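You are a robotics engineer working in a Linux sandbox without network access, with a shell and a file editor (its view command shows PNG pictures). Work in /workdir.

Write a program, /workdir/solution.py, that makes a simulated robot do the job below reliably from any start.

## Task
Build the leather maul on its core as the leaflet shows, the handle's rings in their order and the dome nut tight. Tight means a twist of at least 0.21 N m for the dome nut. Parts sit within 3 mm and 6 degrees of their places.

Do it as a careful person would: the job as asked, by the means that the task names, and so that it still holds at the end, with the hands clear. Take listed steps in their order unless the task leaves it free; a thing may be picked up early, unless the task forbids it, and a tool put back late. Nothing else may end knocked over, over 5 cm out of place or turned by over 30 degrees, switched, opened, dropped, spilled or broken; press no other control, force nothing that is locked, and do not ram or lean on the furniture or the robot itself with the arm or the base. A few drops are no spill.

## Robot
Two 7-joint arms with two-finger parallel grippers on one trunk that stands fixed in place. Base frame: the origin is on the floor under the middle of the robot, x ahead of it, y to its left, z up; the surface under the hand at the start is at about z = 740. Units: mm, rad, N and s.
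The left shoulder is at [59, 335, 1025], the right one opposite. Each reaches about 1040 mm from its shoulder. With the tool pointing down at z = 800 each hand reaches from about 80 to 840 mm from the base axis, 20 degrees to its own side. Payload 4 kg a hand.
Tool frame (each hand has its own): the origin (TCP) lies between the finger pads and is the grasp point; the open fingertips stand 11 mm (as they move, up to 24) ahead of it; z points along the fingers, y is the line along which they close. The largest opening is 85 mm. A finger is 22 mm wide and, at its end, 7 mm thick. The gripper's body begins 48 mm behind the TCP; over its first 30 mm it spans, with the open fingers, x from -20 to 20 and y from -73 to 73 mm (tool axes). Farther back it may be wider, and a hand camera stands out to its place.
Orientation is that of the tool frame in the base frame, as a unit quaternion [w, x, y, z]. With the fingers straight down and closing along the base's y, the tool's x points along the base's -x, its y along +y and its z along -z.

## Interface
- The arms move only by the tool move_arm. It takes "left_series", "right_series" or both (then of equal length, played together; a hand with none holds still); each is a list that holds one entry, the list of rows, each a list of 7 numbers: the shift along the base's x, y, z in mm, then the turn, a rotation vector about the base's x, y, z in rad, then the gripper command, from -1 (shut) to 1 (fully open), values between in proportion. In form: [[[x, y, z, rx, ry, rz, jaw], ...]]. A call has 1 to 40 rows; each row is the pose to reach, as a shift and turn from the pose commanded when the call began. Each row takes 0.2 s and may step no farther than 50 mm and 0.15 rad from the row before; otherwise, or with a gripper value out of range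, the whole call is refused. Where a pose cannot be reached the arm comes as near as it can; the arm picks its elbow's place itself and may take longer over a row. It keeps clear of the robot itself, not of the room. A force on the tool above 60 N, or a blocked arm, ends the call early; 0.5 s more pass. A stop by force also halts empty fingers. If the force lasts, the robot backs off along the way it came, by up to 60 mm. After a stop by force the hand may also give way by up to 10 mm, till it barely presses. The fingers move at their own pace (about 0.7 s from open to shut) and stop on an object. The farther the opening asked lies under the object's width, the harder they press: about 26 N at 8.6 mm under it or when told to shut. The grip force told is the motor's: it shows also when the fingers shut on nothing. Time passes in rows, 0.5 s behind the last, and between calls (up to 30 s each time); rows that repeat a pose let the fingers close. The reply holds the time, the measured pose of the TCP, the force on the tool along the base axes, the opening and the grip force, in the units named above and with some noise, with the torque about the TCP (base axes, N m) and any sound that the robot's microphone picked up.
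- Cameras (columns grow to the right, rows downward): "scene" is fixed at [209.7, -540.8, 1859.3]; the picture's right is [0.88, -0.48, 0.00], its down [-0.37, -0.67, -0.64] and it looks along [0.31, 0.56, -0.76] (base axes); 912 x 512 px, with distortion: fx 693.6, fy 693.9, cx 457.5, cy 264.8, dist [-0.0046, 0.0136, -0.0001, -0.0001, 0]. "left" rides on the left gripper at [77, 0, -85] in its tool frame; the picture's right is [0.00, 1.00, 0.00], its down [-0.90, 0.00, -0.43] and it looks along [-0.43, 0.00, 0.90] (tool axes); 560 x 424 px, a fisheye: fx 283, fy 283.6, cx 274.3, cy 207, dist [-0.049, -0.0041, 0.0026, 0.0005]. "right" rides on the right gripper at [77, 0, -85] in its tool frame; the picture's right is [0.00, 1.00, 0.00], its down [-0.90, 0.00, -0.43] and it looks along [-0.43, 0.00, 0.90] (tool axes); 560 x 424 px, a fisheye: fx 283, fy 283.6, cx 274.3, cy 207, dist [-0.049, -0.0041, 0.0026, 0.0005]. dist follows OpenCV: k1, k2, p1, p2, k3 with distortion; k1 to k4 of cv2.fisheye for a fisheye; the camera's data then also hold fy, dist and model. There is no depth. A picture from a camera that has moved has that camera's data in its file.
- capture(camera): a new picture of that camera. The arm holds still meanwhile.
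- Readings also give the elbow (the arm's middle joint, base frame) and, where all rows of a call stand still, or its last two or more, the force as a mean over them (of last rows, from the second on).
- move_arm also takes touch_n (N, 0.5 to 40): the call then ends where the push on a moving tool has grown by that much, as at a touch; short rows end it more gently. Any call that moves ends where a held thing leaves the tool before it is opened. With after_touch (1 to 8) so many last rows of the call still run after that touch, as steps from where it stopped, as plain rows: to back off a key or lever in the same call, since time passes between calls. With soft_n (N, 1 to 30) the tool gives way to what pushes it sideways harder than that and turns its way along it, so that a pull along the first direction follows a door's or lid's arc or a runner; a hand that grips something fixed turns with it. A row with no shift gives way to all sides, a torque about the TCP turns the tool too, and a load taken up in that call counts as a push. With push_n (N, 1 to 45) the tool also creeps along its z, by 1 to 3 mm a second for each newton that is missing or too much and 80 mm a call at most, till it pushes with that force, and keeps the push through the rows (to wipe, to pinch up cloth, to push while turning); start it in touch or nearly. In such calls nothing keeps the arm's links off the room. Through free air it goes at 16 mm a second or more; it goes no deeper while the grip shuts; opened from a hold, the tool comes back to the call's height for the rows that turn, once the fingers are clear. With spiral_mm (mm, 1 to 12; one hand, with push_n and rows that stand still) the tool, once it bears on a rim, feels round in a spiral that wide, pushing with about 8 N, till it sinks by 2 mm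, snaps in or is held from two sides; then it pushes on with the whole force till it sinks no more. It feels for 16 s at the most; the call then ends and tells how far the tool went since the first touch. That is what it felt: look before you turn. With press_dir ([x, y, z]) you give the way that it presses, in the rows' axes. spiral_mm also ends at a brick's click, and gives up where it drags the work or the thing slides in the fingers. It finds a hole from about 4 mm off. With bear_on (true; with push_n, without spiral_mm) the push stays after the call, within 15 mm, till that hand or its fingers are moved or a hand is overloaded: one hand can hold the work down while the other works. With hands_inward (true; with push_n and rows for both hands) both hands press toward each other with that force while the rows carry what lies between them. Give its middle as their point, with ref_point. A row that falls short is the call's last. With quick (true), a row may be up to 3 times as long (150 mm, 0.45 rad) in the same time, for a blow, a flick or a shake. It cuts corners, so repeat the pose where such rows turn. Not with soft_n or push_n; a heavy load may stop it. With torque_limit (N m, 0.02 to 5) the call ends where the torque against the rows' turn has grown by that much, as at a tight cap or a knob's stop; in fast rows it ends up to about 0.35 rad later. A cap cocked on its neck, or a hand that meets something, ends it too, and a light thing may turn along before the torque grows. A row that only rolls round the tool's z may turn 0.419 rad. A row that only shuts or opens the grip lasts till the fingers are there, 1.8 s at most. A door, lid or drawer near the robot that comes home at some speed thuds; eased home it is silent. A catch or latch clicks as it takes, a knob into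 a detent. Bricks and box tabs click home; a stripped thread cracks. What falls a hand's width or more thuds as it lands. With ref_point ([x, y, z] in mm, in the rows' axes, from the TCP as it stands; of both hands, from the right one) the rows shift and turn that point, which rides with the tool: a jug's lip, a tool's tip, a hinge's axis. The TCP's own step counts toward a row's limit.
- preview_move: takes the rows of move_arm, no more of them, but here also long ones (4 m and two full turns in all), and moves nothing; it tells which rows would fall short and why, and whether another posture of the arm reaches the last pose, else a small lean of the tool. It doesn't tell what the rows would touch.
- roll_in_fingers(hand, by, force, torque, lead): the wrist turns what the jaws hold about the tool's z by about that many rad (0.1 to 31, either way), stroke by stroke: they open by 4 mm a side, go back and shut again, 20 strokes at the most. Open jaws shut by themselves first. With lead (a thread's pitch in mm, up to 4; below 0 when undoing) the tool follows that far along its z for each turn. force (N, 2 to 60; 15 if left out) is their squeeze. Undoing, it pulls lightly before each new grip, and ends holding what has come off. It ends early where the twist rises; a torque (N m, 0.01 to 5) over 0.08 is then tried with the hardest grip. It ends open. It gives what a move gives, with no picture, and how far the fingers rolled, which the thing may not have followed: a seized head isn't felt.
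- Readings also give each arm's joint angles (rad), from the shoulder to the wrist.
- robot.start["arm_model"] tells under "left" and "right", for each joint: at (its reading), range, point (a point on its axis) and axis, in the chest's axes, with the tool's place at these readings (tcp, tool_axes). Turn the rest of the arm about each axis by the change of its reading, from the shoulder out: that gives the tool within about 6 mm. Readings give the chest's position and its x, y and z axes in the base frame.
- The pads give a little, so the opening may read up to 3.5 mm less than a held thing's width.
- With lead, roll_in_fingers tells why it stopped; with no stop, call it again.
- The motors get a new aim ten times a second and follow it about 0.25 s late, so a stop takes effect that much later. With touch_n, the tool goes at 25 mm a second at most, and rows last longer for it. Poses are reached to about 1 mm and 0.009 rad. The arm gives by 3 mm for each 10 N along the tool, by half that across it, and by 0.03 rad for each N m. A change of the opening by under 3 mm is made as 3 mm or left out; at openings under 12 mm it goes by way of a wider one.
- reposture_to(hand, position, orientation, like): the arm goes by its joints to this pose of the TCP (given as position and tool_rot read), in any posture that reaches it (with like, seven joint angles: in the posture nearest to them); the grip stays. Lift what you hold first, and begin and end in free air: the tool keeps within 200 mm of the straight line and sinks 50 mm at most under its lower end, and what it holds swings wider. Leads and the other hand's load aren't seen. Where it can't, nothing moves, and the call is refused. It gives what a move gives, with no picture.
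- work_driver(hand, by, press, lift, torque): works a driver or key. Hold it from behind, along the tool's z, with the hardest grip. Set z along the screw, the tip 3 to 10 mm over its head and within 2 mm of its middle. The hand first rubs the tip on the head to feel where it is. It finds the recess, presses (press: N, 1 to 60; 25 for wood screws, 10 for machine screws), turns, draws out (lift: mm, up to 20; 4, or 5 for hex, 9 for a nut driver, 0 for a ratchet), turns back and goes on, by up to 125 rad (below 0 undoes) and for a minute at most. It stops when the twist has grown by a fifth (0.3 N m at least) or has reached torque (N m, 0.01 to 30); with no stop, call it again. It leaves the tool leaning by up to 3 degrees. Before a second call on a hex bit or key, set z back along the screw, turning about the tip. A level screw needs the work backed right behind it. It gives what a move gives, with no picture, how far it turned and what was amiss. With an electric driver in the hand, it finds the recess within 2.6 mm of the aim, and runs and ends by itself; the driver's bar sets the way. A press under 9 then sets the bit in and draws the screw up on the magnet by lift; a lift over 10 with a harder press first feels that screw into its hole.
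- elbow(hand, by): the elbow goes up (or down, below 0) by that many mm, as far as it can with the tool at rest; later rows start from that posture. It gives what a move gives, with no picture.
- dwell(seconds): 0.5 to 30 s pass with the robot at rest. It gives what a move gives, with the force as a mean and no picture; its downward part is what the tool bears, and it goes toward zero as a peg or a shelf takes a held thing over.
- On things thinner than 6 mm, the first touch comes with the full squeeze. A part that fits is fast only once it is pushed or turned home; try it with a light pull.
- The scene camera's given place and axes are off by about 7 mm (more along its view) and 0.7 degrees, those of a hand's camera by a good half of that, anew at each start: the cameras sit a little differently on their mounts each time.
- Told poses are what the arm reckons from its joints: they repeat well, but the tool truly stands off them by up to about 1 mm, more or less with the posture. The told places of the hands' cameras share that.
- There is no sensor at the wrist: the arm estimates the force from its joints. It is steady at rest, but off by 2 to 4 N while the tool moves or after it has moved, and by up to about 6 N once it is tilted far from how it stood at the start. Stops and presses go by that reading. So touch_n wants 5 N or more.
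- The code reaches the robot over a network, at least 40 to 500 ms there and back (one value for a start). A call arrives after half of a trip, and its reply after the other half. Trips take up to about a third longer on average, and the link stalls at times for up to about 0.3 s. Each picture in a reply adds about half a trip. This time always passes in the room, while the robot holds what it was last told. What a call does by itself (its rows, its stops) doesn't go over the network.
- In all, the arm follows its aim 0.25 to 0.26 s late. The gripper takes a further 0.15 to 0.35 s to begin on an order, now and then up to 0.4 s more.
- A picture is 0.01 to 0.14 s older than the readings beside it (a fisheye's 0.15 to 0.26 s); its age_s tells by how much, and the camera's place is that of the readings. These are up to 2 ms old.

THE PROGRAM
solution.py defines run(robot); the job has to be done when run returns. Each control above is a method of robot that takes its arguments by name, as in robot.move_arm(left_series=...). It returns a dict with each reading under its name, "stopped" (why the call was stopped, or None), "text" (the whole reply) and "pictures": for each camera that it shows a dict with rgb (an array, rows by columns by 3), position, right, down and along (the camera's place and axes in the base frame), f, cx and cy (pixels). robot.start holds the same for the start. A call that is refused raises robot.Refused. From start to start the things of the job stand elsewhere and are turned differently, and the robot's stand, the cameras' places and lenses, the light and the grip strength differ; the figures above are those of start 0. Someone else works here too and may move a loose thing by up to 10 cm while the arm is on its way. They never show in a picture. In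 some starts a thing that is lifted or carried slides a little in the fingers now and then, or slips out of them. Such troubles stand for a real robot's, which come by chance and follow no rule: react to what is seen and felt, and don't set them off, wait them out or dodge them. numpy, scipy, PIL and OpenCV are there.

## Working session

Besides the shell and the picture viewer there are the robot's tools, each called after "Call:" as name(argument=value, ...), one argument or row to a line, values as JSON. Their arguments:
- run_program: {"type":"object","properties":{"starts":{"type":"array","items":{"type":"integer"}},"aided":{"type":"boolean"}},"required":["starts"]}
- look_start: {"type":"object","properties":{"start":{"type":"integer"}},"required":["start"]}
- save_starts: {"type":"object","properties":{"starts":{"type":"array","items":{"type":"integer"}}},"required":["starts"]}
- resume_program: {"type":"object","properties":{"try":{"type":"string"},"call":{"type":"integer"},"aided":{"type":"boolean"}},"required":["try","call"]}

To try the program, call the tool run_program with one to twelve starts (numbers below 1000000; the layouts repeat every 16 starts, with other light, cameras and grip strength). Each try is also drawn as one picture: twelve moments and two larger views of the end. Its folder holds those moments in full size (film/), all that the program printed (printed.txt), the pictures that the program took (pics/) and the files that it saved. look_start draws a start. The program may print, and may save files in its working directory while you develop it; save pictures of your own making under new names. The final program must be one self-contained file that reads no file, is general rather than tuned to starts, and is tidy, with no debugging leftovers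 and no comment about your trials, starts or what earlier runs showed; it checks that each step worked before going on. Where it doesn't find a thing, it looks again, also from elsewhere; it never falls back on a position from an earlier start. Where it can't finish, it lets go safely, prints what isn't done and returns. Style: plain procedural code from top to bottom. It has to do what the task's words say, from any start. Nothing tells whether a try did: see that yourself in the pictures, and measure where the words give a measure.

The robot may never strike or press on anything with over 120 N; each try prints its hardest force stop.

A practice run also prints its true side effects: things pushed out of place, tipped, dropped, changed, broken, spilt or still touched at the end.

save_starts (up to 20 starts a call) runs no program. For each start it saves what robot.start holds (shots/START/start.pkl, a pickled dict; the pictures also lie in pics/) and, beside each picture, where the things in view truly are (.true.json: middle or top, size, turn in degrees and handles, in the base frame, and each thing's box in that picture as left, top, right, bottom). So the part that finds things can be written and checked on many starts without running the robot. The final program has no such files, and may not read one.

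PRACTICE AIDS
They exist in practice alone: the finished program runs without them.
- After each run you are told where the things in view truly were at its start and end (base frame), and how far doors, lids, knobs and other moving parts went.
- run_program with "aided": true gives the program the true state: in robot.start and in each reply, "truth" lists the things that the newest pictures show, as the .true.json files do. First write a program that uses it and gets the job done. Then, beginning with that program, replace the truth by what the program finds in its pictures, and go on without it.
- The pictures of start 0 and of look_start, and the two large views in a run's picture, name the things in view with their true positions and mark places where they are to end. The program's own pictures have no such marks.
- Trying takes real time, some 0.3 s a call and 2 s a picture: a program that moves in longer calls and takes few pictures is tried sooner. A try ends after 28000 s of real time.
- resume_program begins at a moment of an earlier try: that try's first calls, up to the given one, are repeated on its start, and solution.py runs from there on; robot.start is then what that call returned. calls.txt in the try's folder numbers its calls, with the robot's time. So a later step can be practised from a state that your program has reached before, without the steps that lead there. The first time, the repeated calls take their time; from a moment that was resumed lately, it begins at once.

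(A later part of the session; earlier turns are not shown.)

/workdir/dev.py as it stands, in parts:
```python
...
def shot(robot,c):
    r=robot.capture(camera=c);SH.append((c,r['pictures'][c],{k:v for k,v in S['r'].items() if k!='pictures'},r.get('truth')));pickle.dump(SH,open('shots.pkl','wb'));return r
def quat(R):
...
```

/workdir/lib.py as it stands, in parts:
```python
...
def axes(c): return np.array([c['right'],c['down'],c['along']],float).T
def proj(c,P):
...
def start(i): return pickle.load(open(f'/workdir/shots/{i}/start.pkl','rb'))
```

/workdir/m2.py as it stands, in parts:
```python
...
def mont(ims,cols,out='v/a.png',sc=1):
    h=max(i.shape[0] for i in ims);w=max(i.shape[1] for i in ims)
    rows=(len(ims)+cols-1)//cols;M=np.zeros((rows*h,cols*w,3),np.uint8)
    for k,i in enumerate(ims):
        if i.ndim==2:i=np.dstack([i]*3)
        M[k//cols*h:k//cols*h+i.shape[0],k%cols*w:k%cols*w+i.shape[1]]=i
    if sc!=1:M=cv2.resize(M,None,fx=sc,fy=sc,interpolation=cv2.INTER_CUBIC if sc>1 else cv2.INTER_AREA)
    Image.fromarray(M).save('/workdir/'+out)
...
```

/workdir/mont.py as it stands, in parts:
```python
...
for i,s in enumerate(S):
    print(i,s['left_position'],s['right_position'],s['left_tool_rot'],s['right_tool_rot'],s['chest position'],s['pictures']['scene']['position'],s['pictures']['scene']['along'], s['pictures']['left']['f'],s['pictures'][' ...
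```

View /workdir/v/a.png

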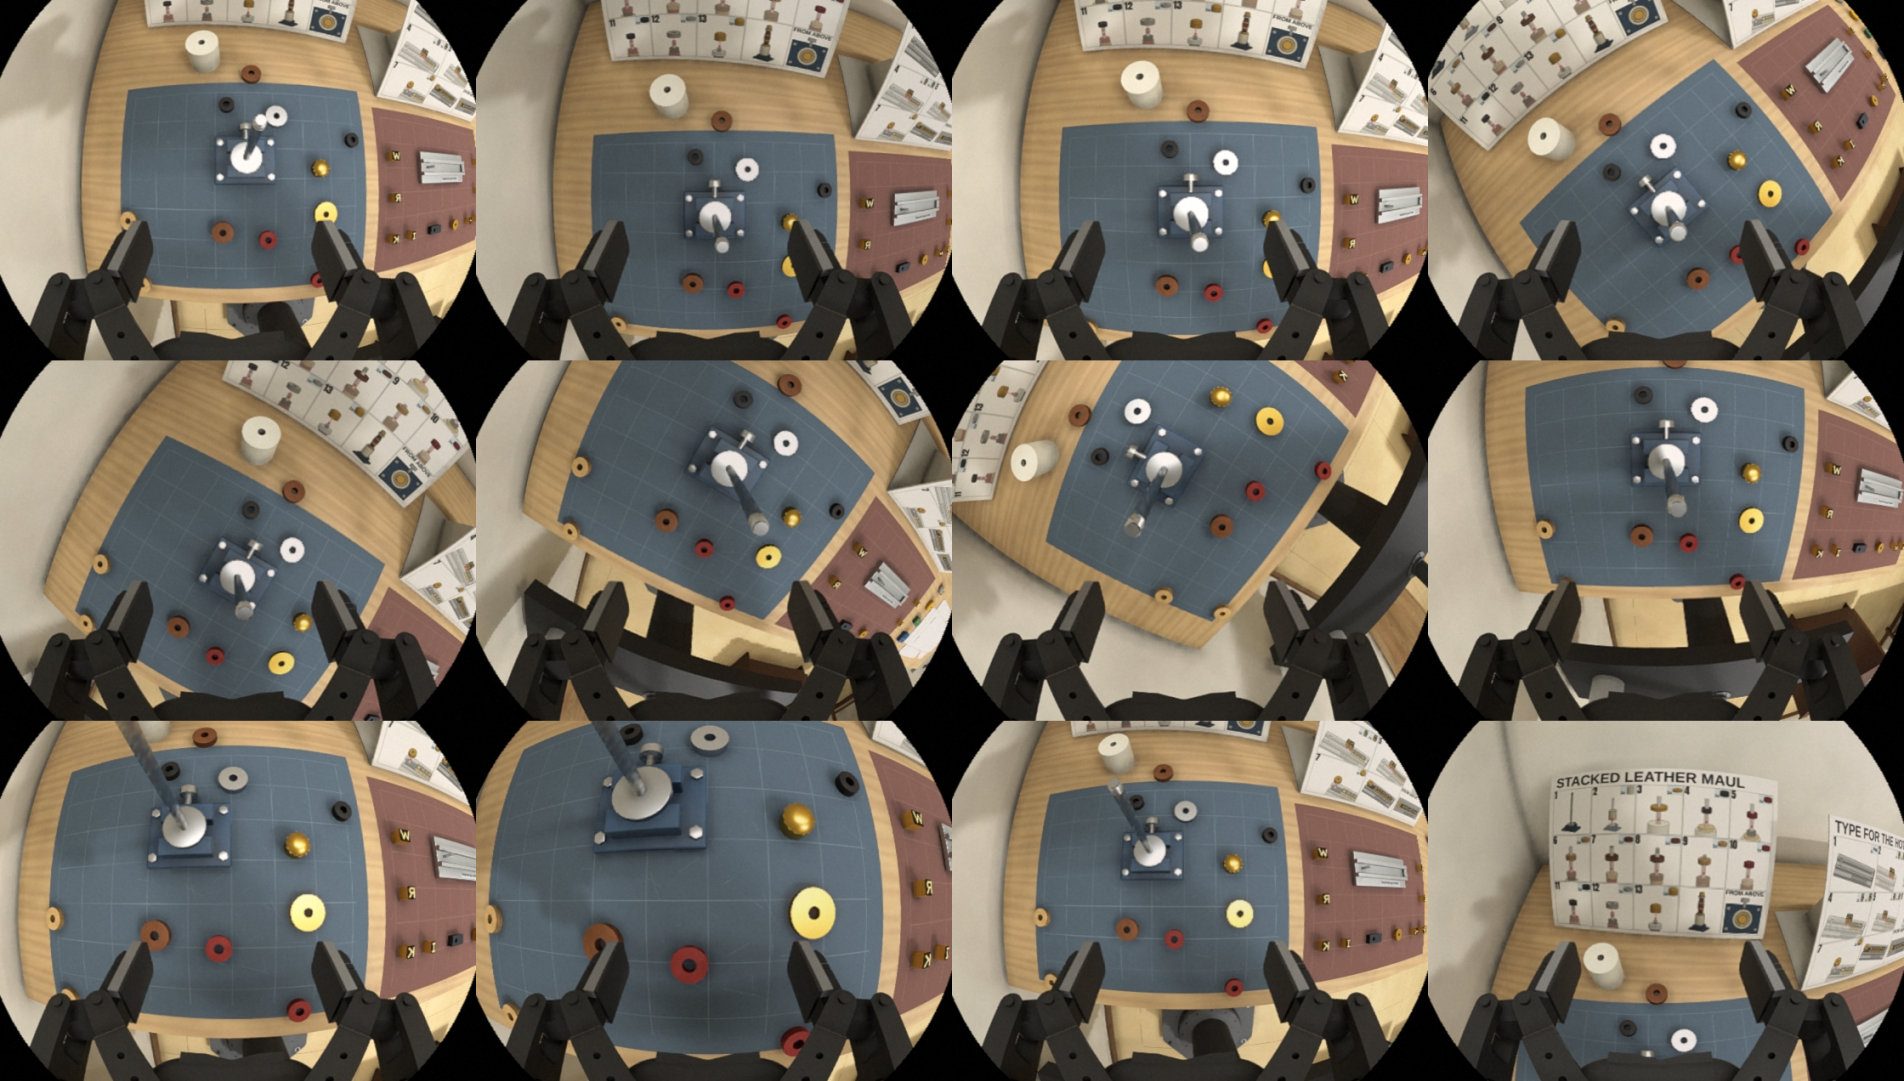

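View /workdir/v/b.png

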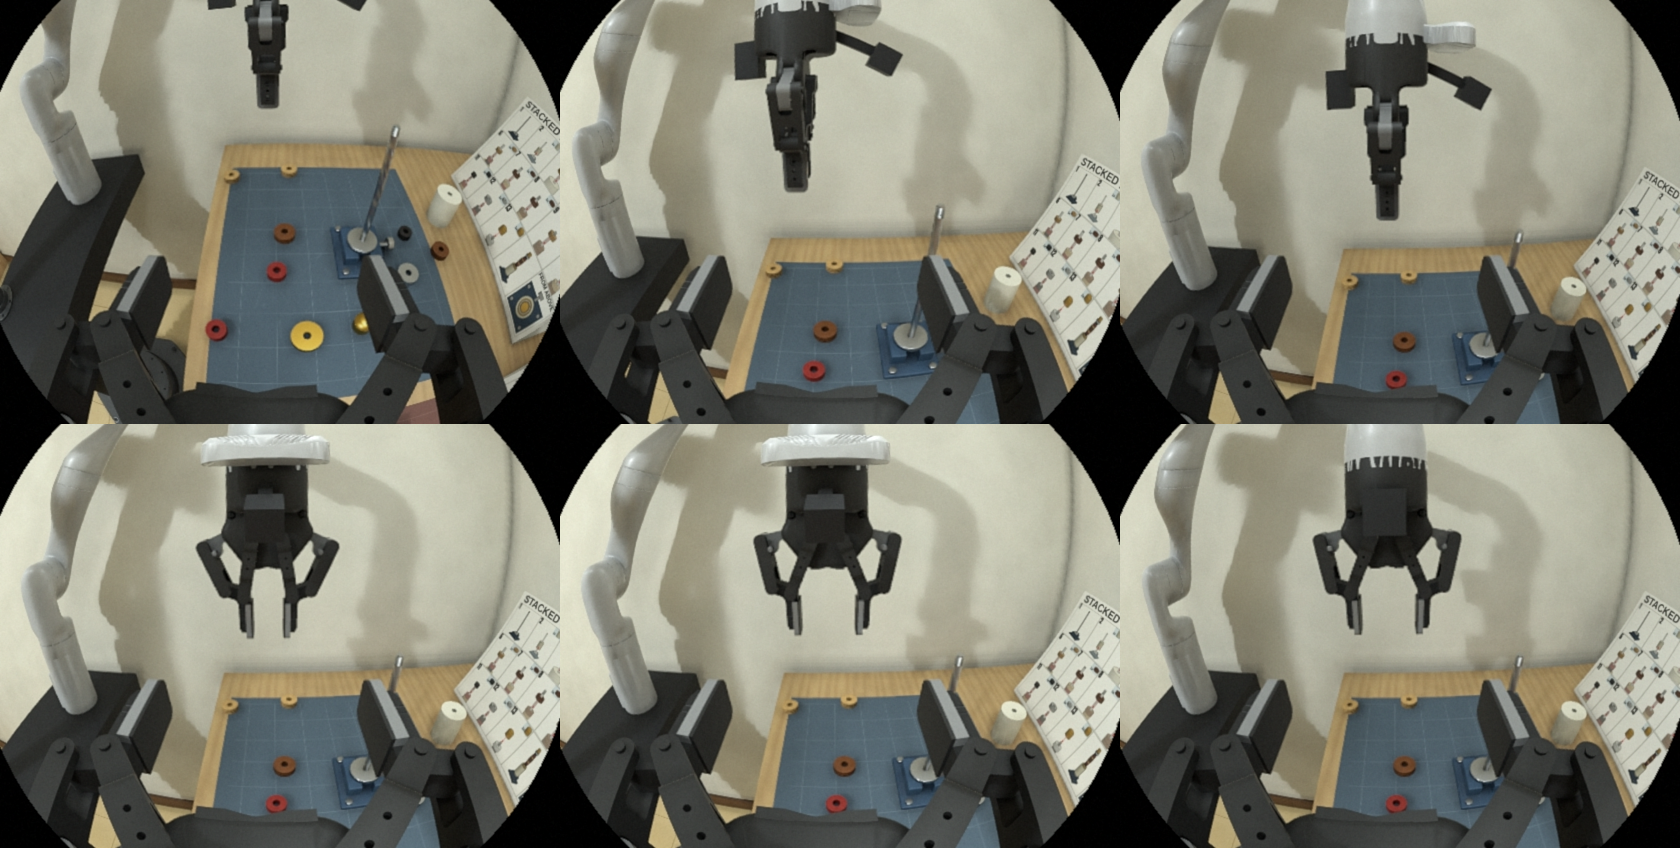

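```bash
cd /workdir; cat > side.py <<'E'
from lib import *; from m2 import *
s=pickle.load(open('runs/004_start0/shots.pkl','rb'))
out=[]
for k,sg in ((17,1),(18,1)):
    c=s[k][1];r=s[k][2];p=np.array(r['left_position'])
    sc=4;xs=np.arange(-110,120,1/sc);zs=np.arange(200,-40,-1/sc)
    X,Z=np.meshgrid(xs,zs);P=np.stack([X+p[0],0*X+p[1],Z+p[2]],-1)
    uv=proj(c,P).astype(np.float32)
    im=cv2.remap(c['rgb'],uv[...,0],uv[...,1],cv2.INTER_CUBIC)
    im=(255*(im/255.)**0.7).astype(np.uint8)
    for x in range(-100,120,20): cv2.line(im,(int((x+110)*sc),0),(int((x+110)*sc),2000),(0,160,255),1);cv2.putText(im,str(x),(int((x+110)*sc),950),0,.45,(255,0,0))
    for z in range(-20,200,20): cv2.line(im,(0,int((200-z)*sc)),(2000,int((200-z)*sc)),(0,160,255),1);cv2.putText(im,str(z),(0,int((200-z)*sc)),0,.45,(255,0,0))
    out.append(im)
mont(out,2)
E
python3 side.py
```

```text
(no output)
```

View /workdir/v/a.png

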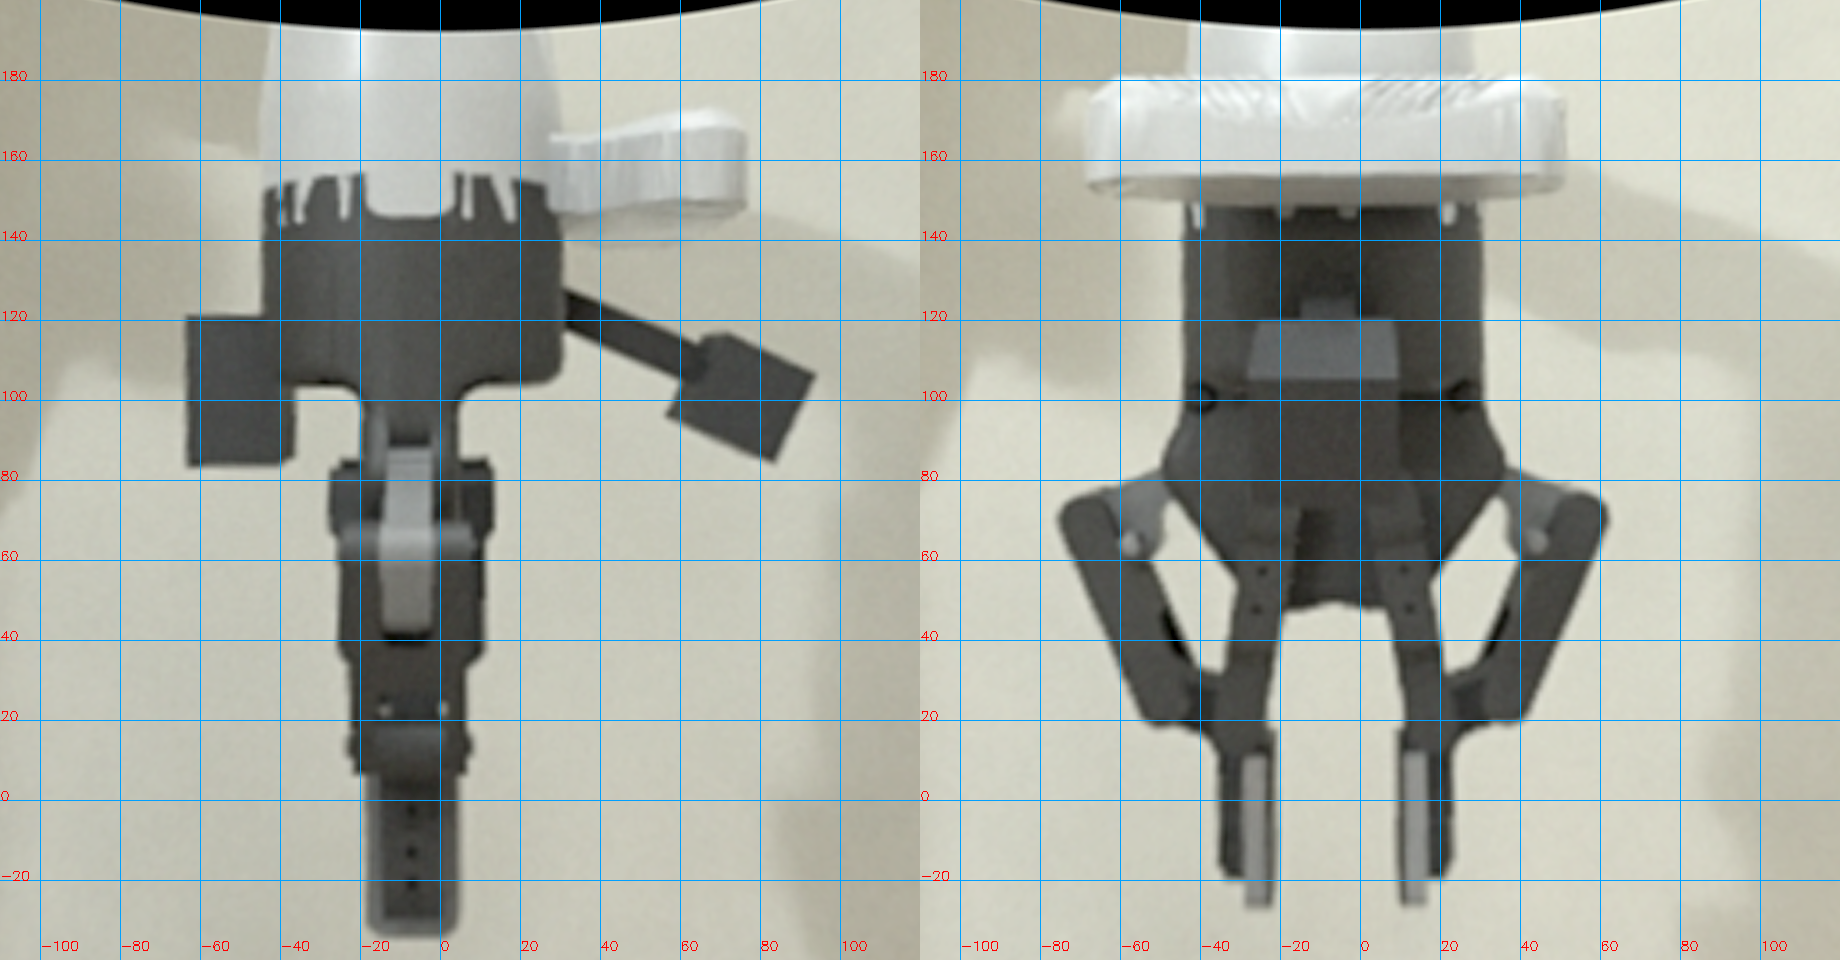

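```bash
cd /workdir; cat > cal0.py <<'E'
from lib import *; from m2 import *
from scipy.optimize import least_squares
def samp(c,P):
    uv=proj(c,P).astype(np.float32)
    return cv2.remap(c['rgb'].astype(np.float32),uv[...,0],uv[...,1],cv2.INTER_CUBIC)
def fitc(c,C,r,span):
    C=np.array(C,float);a=np.linspace(0,2*np.pi,64,endpoint=False);D=np.stack([np.cos(a),np.sin(a),0*a],-1)
    for sp in (span,2,1.5):
        t=np.linspace(-sp,sp,41);col=samp(c,C+D[:,None]*(r+t)[None,:,None])
        col=cv2.GaussianBlur(col,(0,0),sigmaX=1.5,sigmaY=0.01)
        g=np.linalg.norm(np.gradient(col,axis=1),axis=2);k=g[:,1:-1].argmax(1)+1;o=t[k]
        A=np.c_[D[:,:2],np.ones(64)];w=np.ones(64)
        for it in range(12):
            x=np.linalg.lstsq(A*w[:,None],o*w,rcond=None)[0];e=o-A@x;w=1/np.sqrt(1+(e/0.3)**2)
        C[:2]+=x[:2];dr=x[2]
    return C,r+dr,np.mean(abs(e)<0.5)
def corr(c,m):
    A=axes(c);d=dict(c);d['position']=c['position']+A@m[:3];A=A@Ro.from_rotvec(m[3:6]).as_matrix()
    d['right'],d['down'],d['along']=A.T
    if len(m)>6: d['f']=c['f']*(1+m[6]);d['fy']=c['fy']*(1+m[6])
    return d
if __name__=='__main__':
  s=pickle.load(open('runs/004_start0/shots.pkl','rb'))
  T=[t for t in s[0][3] if 'type' not in t['name'] and 'nut' not in t['name']]
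  X=np.array([[*t['centre'][:2],t['foot_top_z'][1]] for t in T]);Rr=[t['size'][0]/2 for t in T]
  m=np.zeros(7)
  for it in range(3):
    obs=[]
    for k,x in enumerate(s[:15]):
        c=corr(x[1],m)
        for j in range(len(X)):
            v=X[j]-c['position']
            if -v[2]/np.linalg.norm(v)<0.75: continue
            C,r,q=fitc(c,X[j],Rr[j],7 if it==0 else 3)
            if q>0.7 and abs(r-Rr[j])<0.8: obs.append((k,j,proj(c,C),r-Rr[j],q))
    def res(p):
        cs=[corr(x[1],p[:7]) for x in s[:15]];Y=p[7:].reshape(-1,3)
        return np.concatenate([proj(cs[k],Y[j])-u for k,j,u,_,_ in obs]+[0.01*(Y-X).ravel()])
    r=least_squares(res,np.r_[m,X.ravel()],loss='soft_l1',f_scale=0.3,x_scale='jac');m=r.x[:7];X=r.x[7:].reshape(-1,3)
    print(len(obs),m[:3],np.degrees(m[3:6]),m[6]*100,'rms',np.std(r.fun),np.median(abs(r.fun)))
  for j,t in enumerate(T): print(t['name'],X[j]-[*t['centre'][:2],t['foot_top_z'][1]],sum(o[1]==j for o in obs),np.mean([o[3] for o in obs if o[1]==j]))
  pickle.dump(m,open('m0.pkl','wb'))
  for name,C,r0,ks in (('flange',[638,180,770],20,[2,3,4,5,6,7,8,9,10,11]),('tip',[638,180,960],4,[2,3,4,5,6,7,8,9,12])):
    ims=[]
    for k in ks:
        c=corr(s[k][1],m);w=30 if name=='flange' else 15
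        g=np.linspace(-w,w,300);P=np.stack([C[0]-g[:,None]+0*g,C[1]-g+0*g[:,None],np.full((300,300),C[2])],-1)
        im=np.clip(samp(c,P),0,255).astype(np.uint8);cv2.circle(im,(150,150),int(r0*150/w),(255,0,0));ims.append(im)
    mont(ims,5,out=f'v/{name}.png')
  mont([np.array(Image.open(f'v/{n}.png')) for n in ('flange','tip')],1)
E
python3 cal0.py
```

```text
65 [ 1.7  -1.08  2.95] [0.14 0.05 0.24] -0.34741428217098863 rms 0.17312884393861377 0.058242340247133484
68 [ 1.77 -0.96  2.62] [0.16 0.04 0.27] -0.26327210691712377 rms 0.21343194852256828 0.08801052582396096
71 [ 1.46 -1.    2.12] [0.15 0.08 0.27] -0.14144423000445447 rms 0.17759288643742666 0.09453644686806228
nylon maul head [-1.65 -0.11  2.36] 7 -0.025870466460198877
brass guard [0.   1.6  0.61] 11 0.18798271917549994
black leather ring [ 0.2   0.16 -1.74] 3 -0.13788687836090396
red leather ring [-0.18  0.91 -0.59] 8 -0.2167811942126514
beige leather ring [0. 0. 0.] 0 nan
brown leather ring [ 0.11  0.65 -0.35] 10 -0.29528843451048487
brown leather ring [-1.61  0.88  1.55] 2 -0.31907258496479507
beige leather ring [-0.15  0.2   1.09] 5 -0.10951472870802056
red leather ring [0.09 1.49 0.18] 7 -0.29950595326784324
black leather ring [-1.24  0.1  -0.03] 7 0.29543317094046045
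steel pommel [-0.33  1.25  0.21] 11 0.2966374393116434
end stop [0. 0. 0.] 0 nan
numpy/_core/fromnumeric.py:3860: RuntimeWarning: Mean of empty slice.
  return _methods._mean(a, axis=axis, dtype=dtype,
numpy/_core/_methods.py:144: RuntimeWarning: invalid value encountered in scalar divide
  ret = ret.dtype.type(ret / rcount)
```

View /workdir/v/a.png

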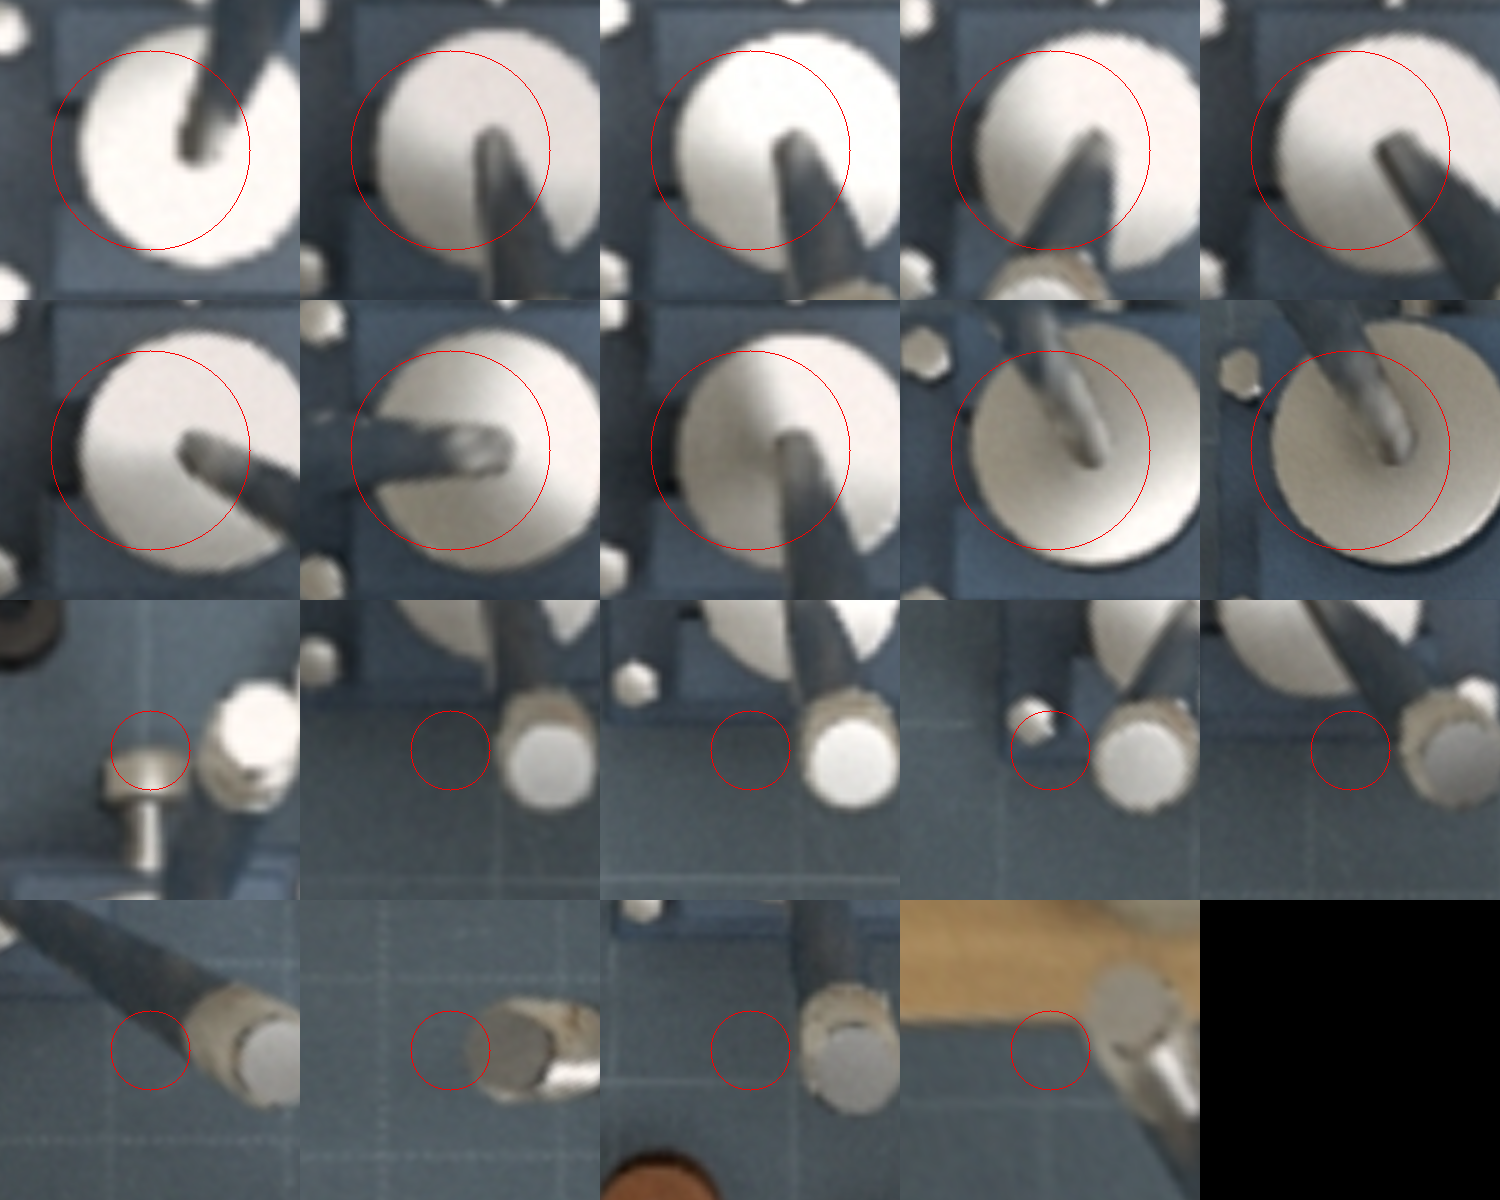

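```bash
cd /workdir; cat > g1.py <<'E'
from cal0 import *
s=pickle.load(open('runs/004_start0/shots.pkl','rb'));m=pickle.load(open('m0.pkl','rb'))
def tri(C,r0,ks,span):
    for it in range(3):
        A=np.zeros((3,3));b=np.zeros(3);rs=[]
        for k in ks:
            c=corr(s[k][1],m);P,r,q=fitc(c,C,r0,span)
            if q<0.5: continue
            d=P-c['position'];d/=np.linalg.norm(d);M=np.eye(3)-np.outer(d,d);A+=M;b+=M@P;rs.append(r)
        C=np.linalg.solve(A,b)
    print(C,np.array(rs))
tri([638,170,770],24,range(2,13),3)
tri([638,170,963],4.2,[2,3,4,5,6,7,8,9,12],1.5)
tri([546,34.6,748],5.5,range(2,13),1.5)
tri([508,135,752],5.5,range(2,13),1.5)
tri([521,207.6,752],5.5,range(2,13),1.5)
tri([711,118,752],5.5,range(2,10),1.5)
tri([825,240,804],5.5,range(2,7),1.5)
def top(c,cx,cy,th,z=740,sc=1.2):
    a=np.arange(480,-320,-1/sc);b=np.arange(380,-420,-1/sc);A,B=np.meshgrid(a,b,indexing='ij');th=np.radians(th)
    P=np.stack([cx+A*np.cos(th)-B*np.sin(th),cy+A*np.sin(th)+B*np.cos(th),0*A+z],-1)
    im=np.clip(samp(c,P),0,255).astype(np.uint8)
    for v in range(-400,500,100):
        cv2.line(im,(0,int((480-v)*sc)),(2000,int((480-v)*sc)),(0,255,0));cv2.putText(im,str(v),(0,int((480-v)*sc)),0,.5,(255,0,0))
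        cv2.line(im,(int((380-v)*sc),0),(int((380-v)*sc),2000),(0,255,0));cv2.putText(im,str(v),(int((380-v)*sc),12),0,.5,(255,0,0))
    return im
mont([top(corr(s[2][1],m),638,170,0),top(start(15)['pictures']['scene'],692,-352,-45)],2)
E
python3 g1.py
```

```text
[637.74 170.51 773.87] [23.57 23.86 23.68 23.58 23.58 23.75 23.71 23.71 23.64 23.74 23.65]
[638.25 170.1  966.5 ] [4.06 4.11 4.18 4.25 5.19 4.01 4.4  4.91 4.46]
[546.15  34.77 748.78] [4.77 4.69 6.37 4.9  4.84 4.74 5.06 5.07 5.   5.26 4.94]
[508.1  134.91 752.55] [5.06 4.99 4.95 5.57 4.97 5.26 5.29 4.88 5.34 5.37 5.19]
[521.54 207.51 752.72] [5.09 5.03 4.88 5.04 5.03 4.93 4.76 5.08 5.28 5.23 5.02]
[710.82 118.13 752.51] [4.74 4.64 4.65 4.78 4.8  4.86 4.97 4.9 ]
[825.96 240.52 803.68] [4.97 4.84 5.02 4.95 5.14]
```

View /workdir/v/a.png

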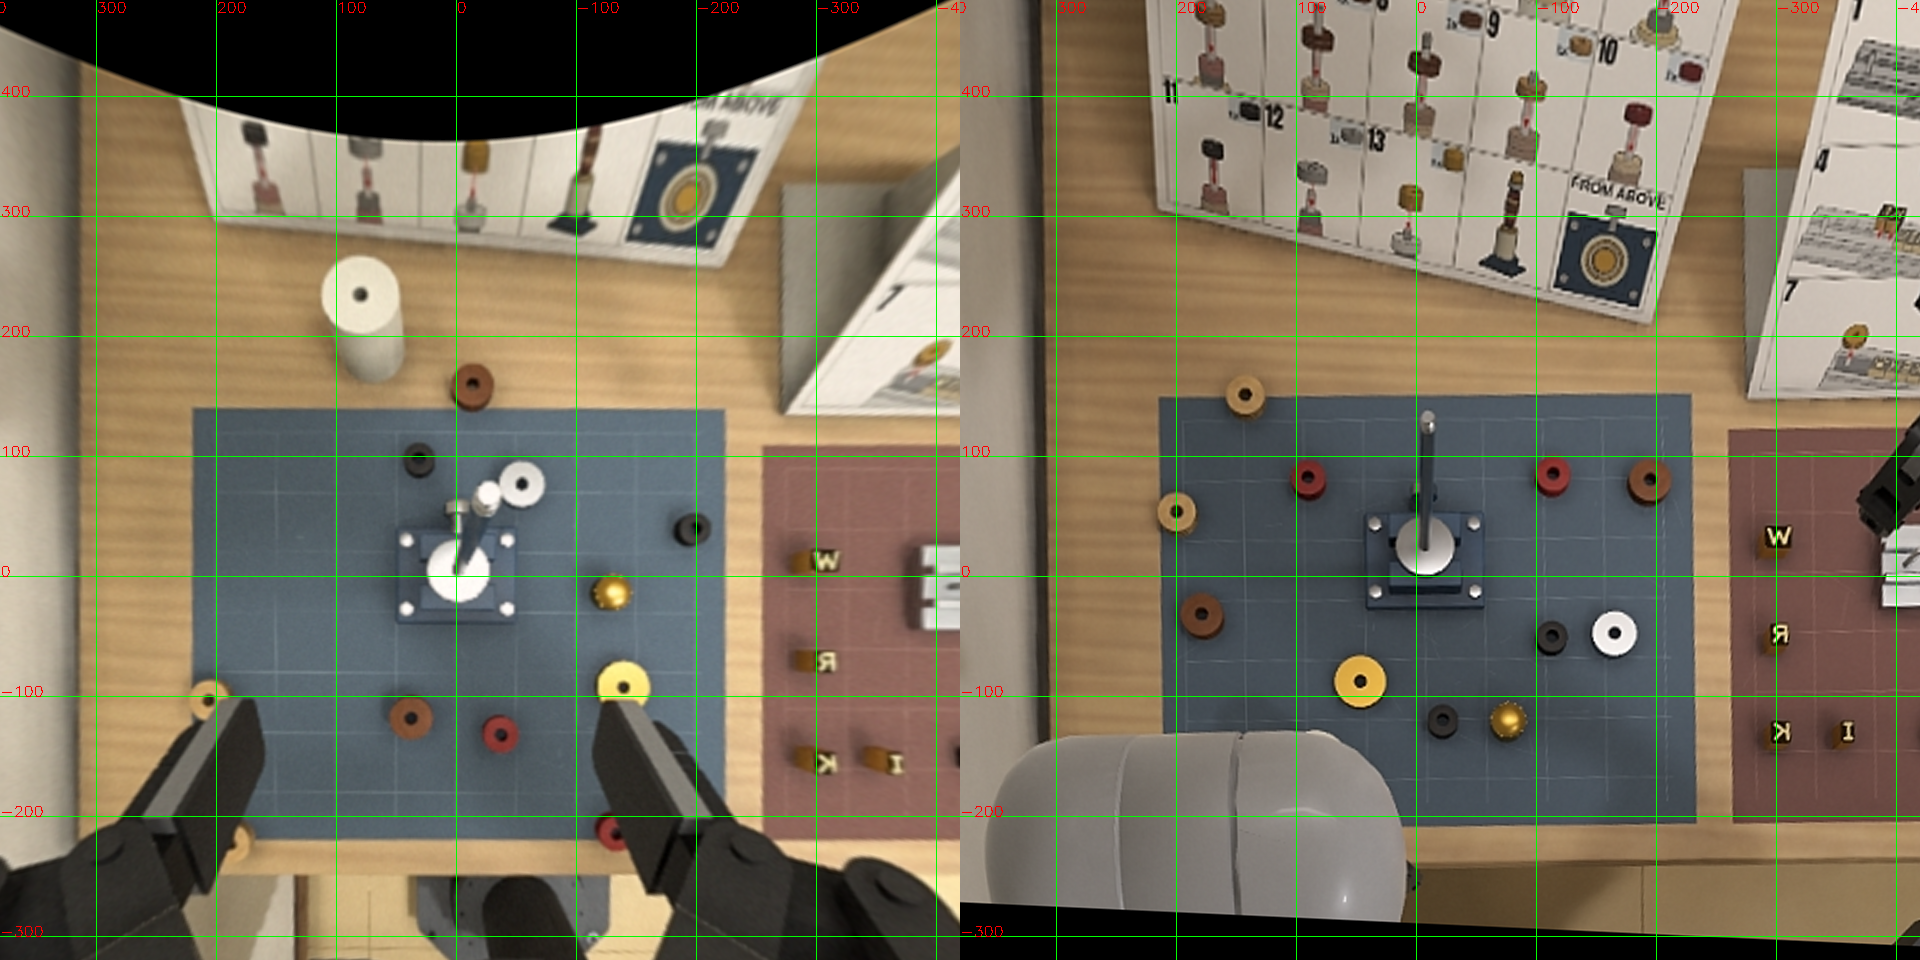

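```bash
cd /workdir; cat > benchs.py <<'E'
import json,numpy as np
def truth(i):
    d={}
    for c in ['scene','left','right']:
        for t in json.load(open(f'/workdir/shots/{i}/pics/000_{c}.true.json'))['things']:
            d[(t['name'],tuple(t['centre']))]=t
    return list(d.values())
def bench(i):
    k=[t for t in truth(i%16) if t['name']=='brass k type'][0];th=np.radians(k['yaw']+90)
    R=np.array([[np.cos(th),-np.sin(th)],[np.sin(th),np.cos(th)]])
    return np.array(k['centre'][:2])+R@[150,290],th,R
E
cat > g2.py <<'E'
from cal0 import *; from benchs import *
def top(c,cx,cy,th,z=740,sc=.58):
    a=np.arange(480,-320,-1/sc);b=np.arange(380,-420,-1/sc);A,B=np.meshgrid(a,b,indexing='ij')
    P=np.stack([cx+A*np.cos(th)-B*np.sin(th),cy+A*np.sin(th)+B*np.cos(th),0*A+z],-1)
    im=np.clip(samp(c,P),0,255).astype(np.uint8)
    for v in range(-400,500,100):
        cv2.line(im,(0,int((480-v)*sc)),(2000,int((480-v)*sc)),(0,255,0));cv2.putText(im,str(v),(0,int((480-v)*sc)),0,.4,(255,0,0))
        cv2.line(im,(int((380-v)*sc),0),(int((380-v)*sc),2000),(0,255,0));cv2.putText(im,str(v),(int((380-v)*sc),12),0,.4,(255,0,0))
    return im
ims=[]
for i in range(16):
    c,th,R=bench(i);ims.append(top(start(i)['pictures']['scene'],*c,th))
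    P=np.array([(np.array(t['centre'][:2])-c)@R for t in truth(i) if 'type' not in t['name'] and 'stop' not in t['name']])
    D=np.linalg.norm(P[:,None]-P,axis=2)+1e3*np.eye(len(P))
    print(i,c,np.degrees(th),P.min(0),P.max(0),'closest pair',D.min().round(),'to core',np.linalg.norm(P,axis=1).min().round())
mont(ims,4)
E
python3 g2.py
```

```text
0 [638. 170.] 0.0 [-218. -193.] [188. 200.] closest pair 74.0 to core 90.0
1 [588. 170.] 0.0 [-176. -236.] [129. 185.] closest pair 57.0 to core 123.0
2 [588. 220.] 0.0 [-190. -186.] [137. 209.] closest pair 60.0 to core 74.0
3 [588. 320.] 0.0 [-188. -212.] [162. 242.] closest pair 76.0 to core 96.0
4 [588. 170.] 0.0 [-217. -226.] [122. 154.] closest pair 72.0 to core 112.0
5 [638. 170.] 0.0 [-201. -201.] [159. 238.] closest pair 57.0 to core 80.0
6 [638. 170.] 0.0 [-213. -172.] [143. 170.] closest pair 70.0 to core 98.0
7 [688. 220.] 0.0 [-211. -220.] [148. 171.] closest pair 64.0 to core 93.0
8 [638. 170.] 0.0 [-189. -242.] [ 96. 205.] closest pair 62.0 to core 91.0
9 [538. 220.] 0.0 [-185. -204.] [141. 180.] closest pair 61.0 to core 77.0
10 [538. 320.] 0.0 [-210. -201.] [137. 248.] closest pair 59.0 to core 130.0
11 [538. 320.] 0.0 [-203. -206.] [115. 237.] closest pair 59.0 to core 80.0
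12 [638. 170.] 0.0 [-153. -229.] [129. 245.] closest pair 78.0 to core 117.0
13 [638. 220.] 0.0 [-224. -195.] [105. 203.] closest pair 55.0 to core 109.0
14 [538. 170.] 0.0 [-209. -218.] [174. 249.] closest pair 74.0 to core 104.0
15 [ 677.13 -366.01] -45.0 [-183.94 -187.47] [135.67 203.56] closest pair 52.0 to core 115.0
```

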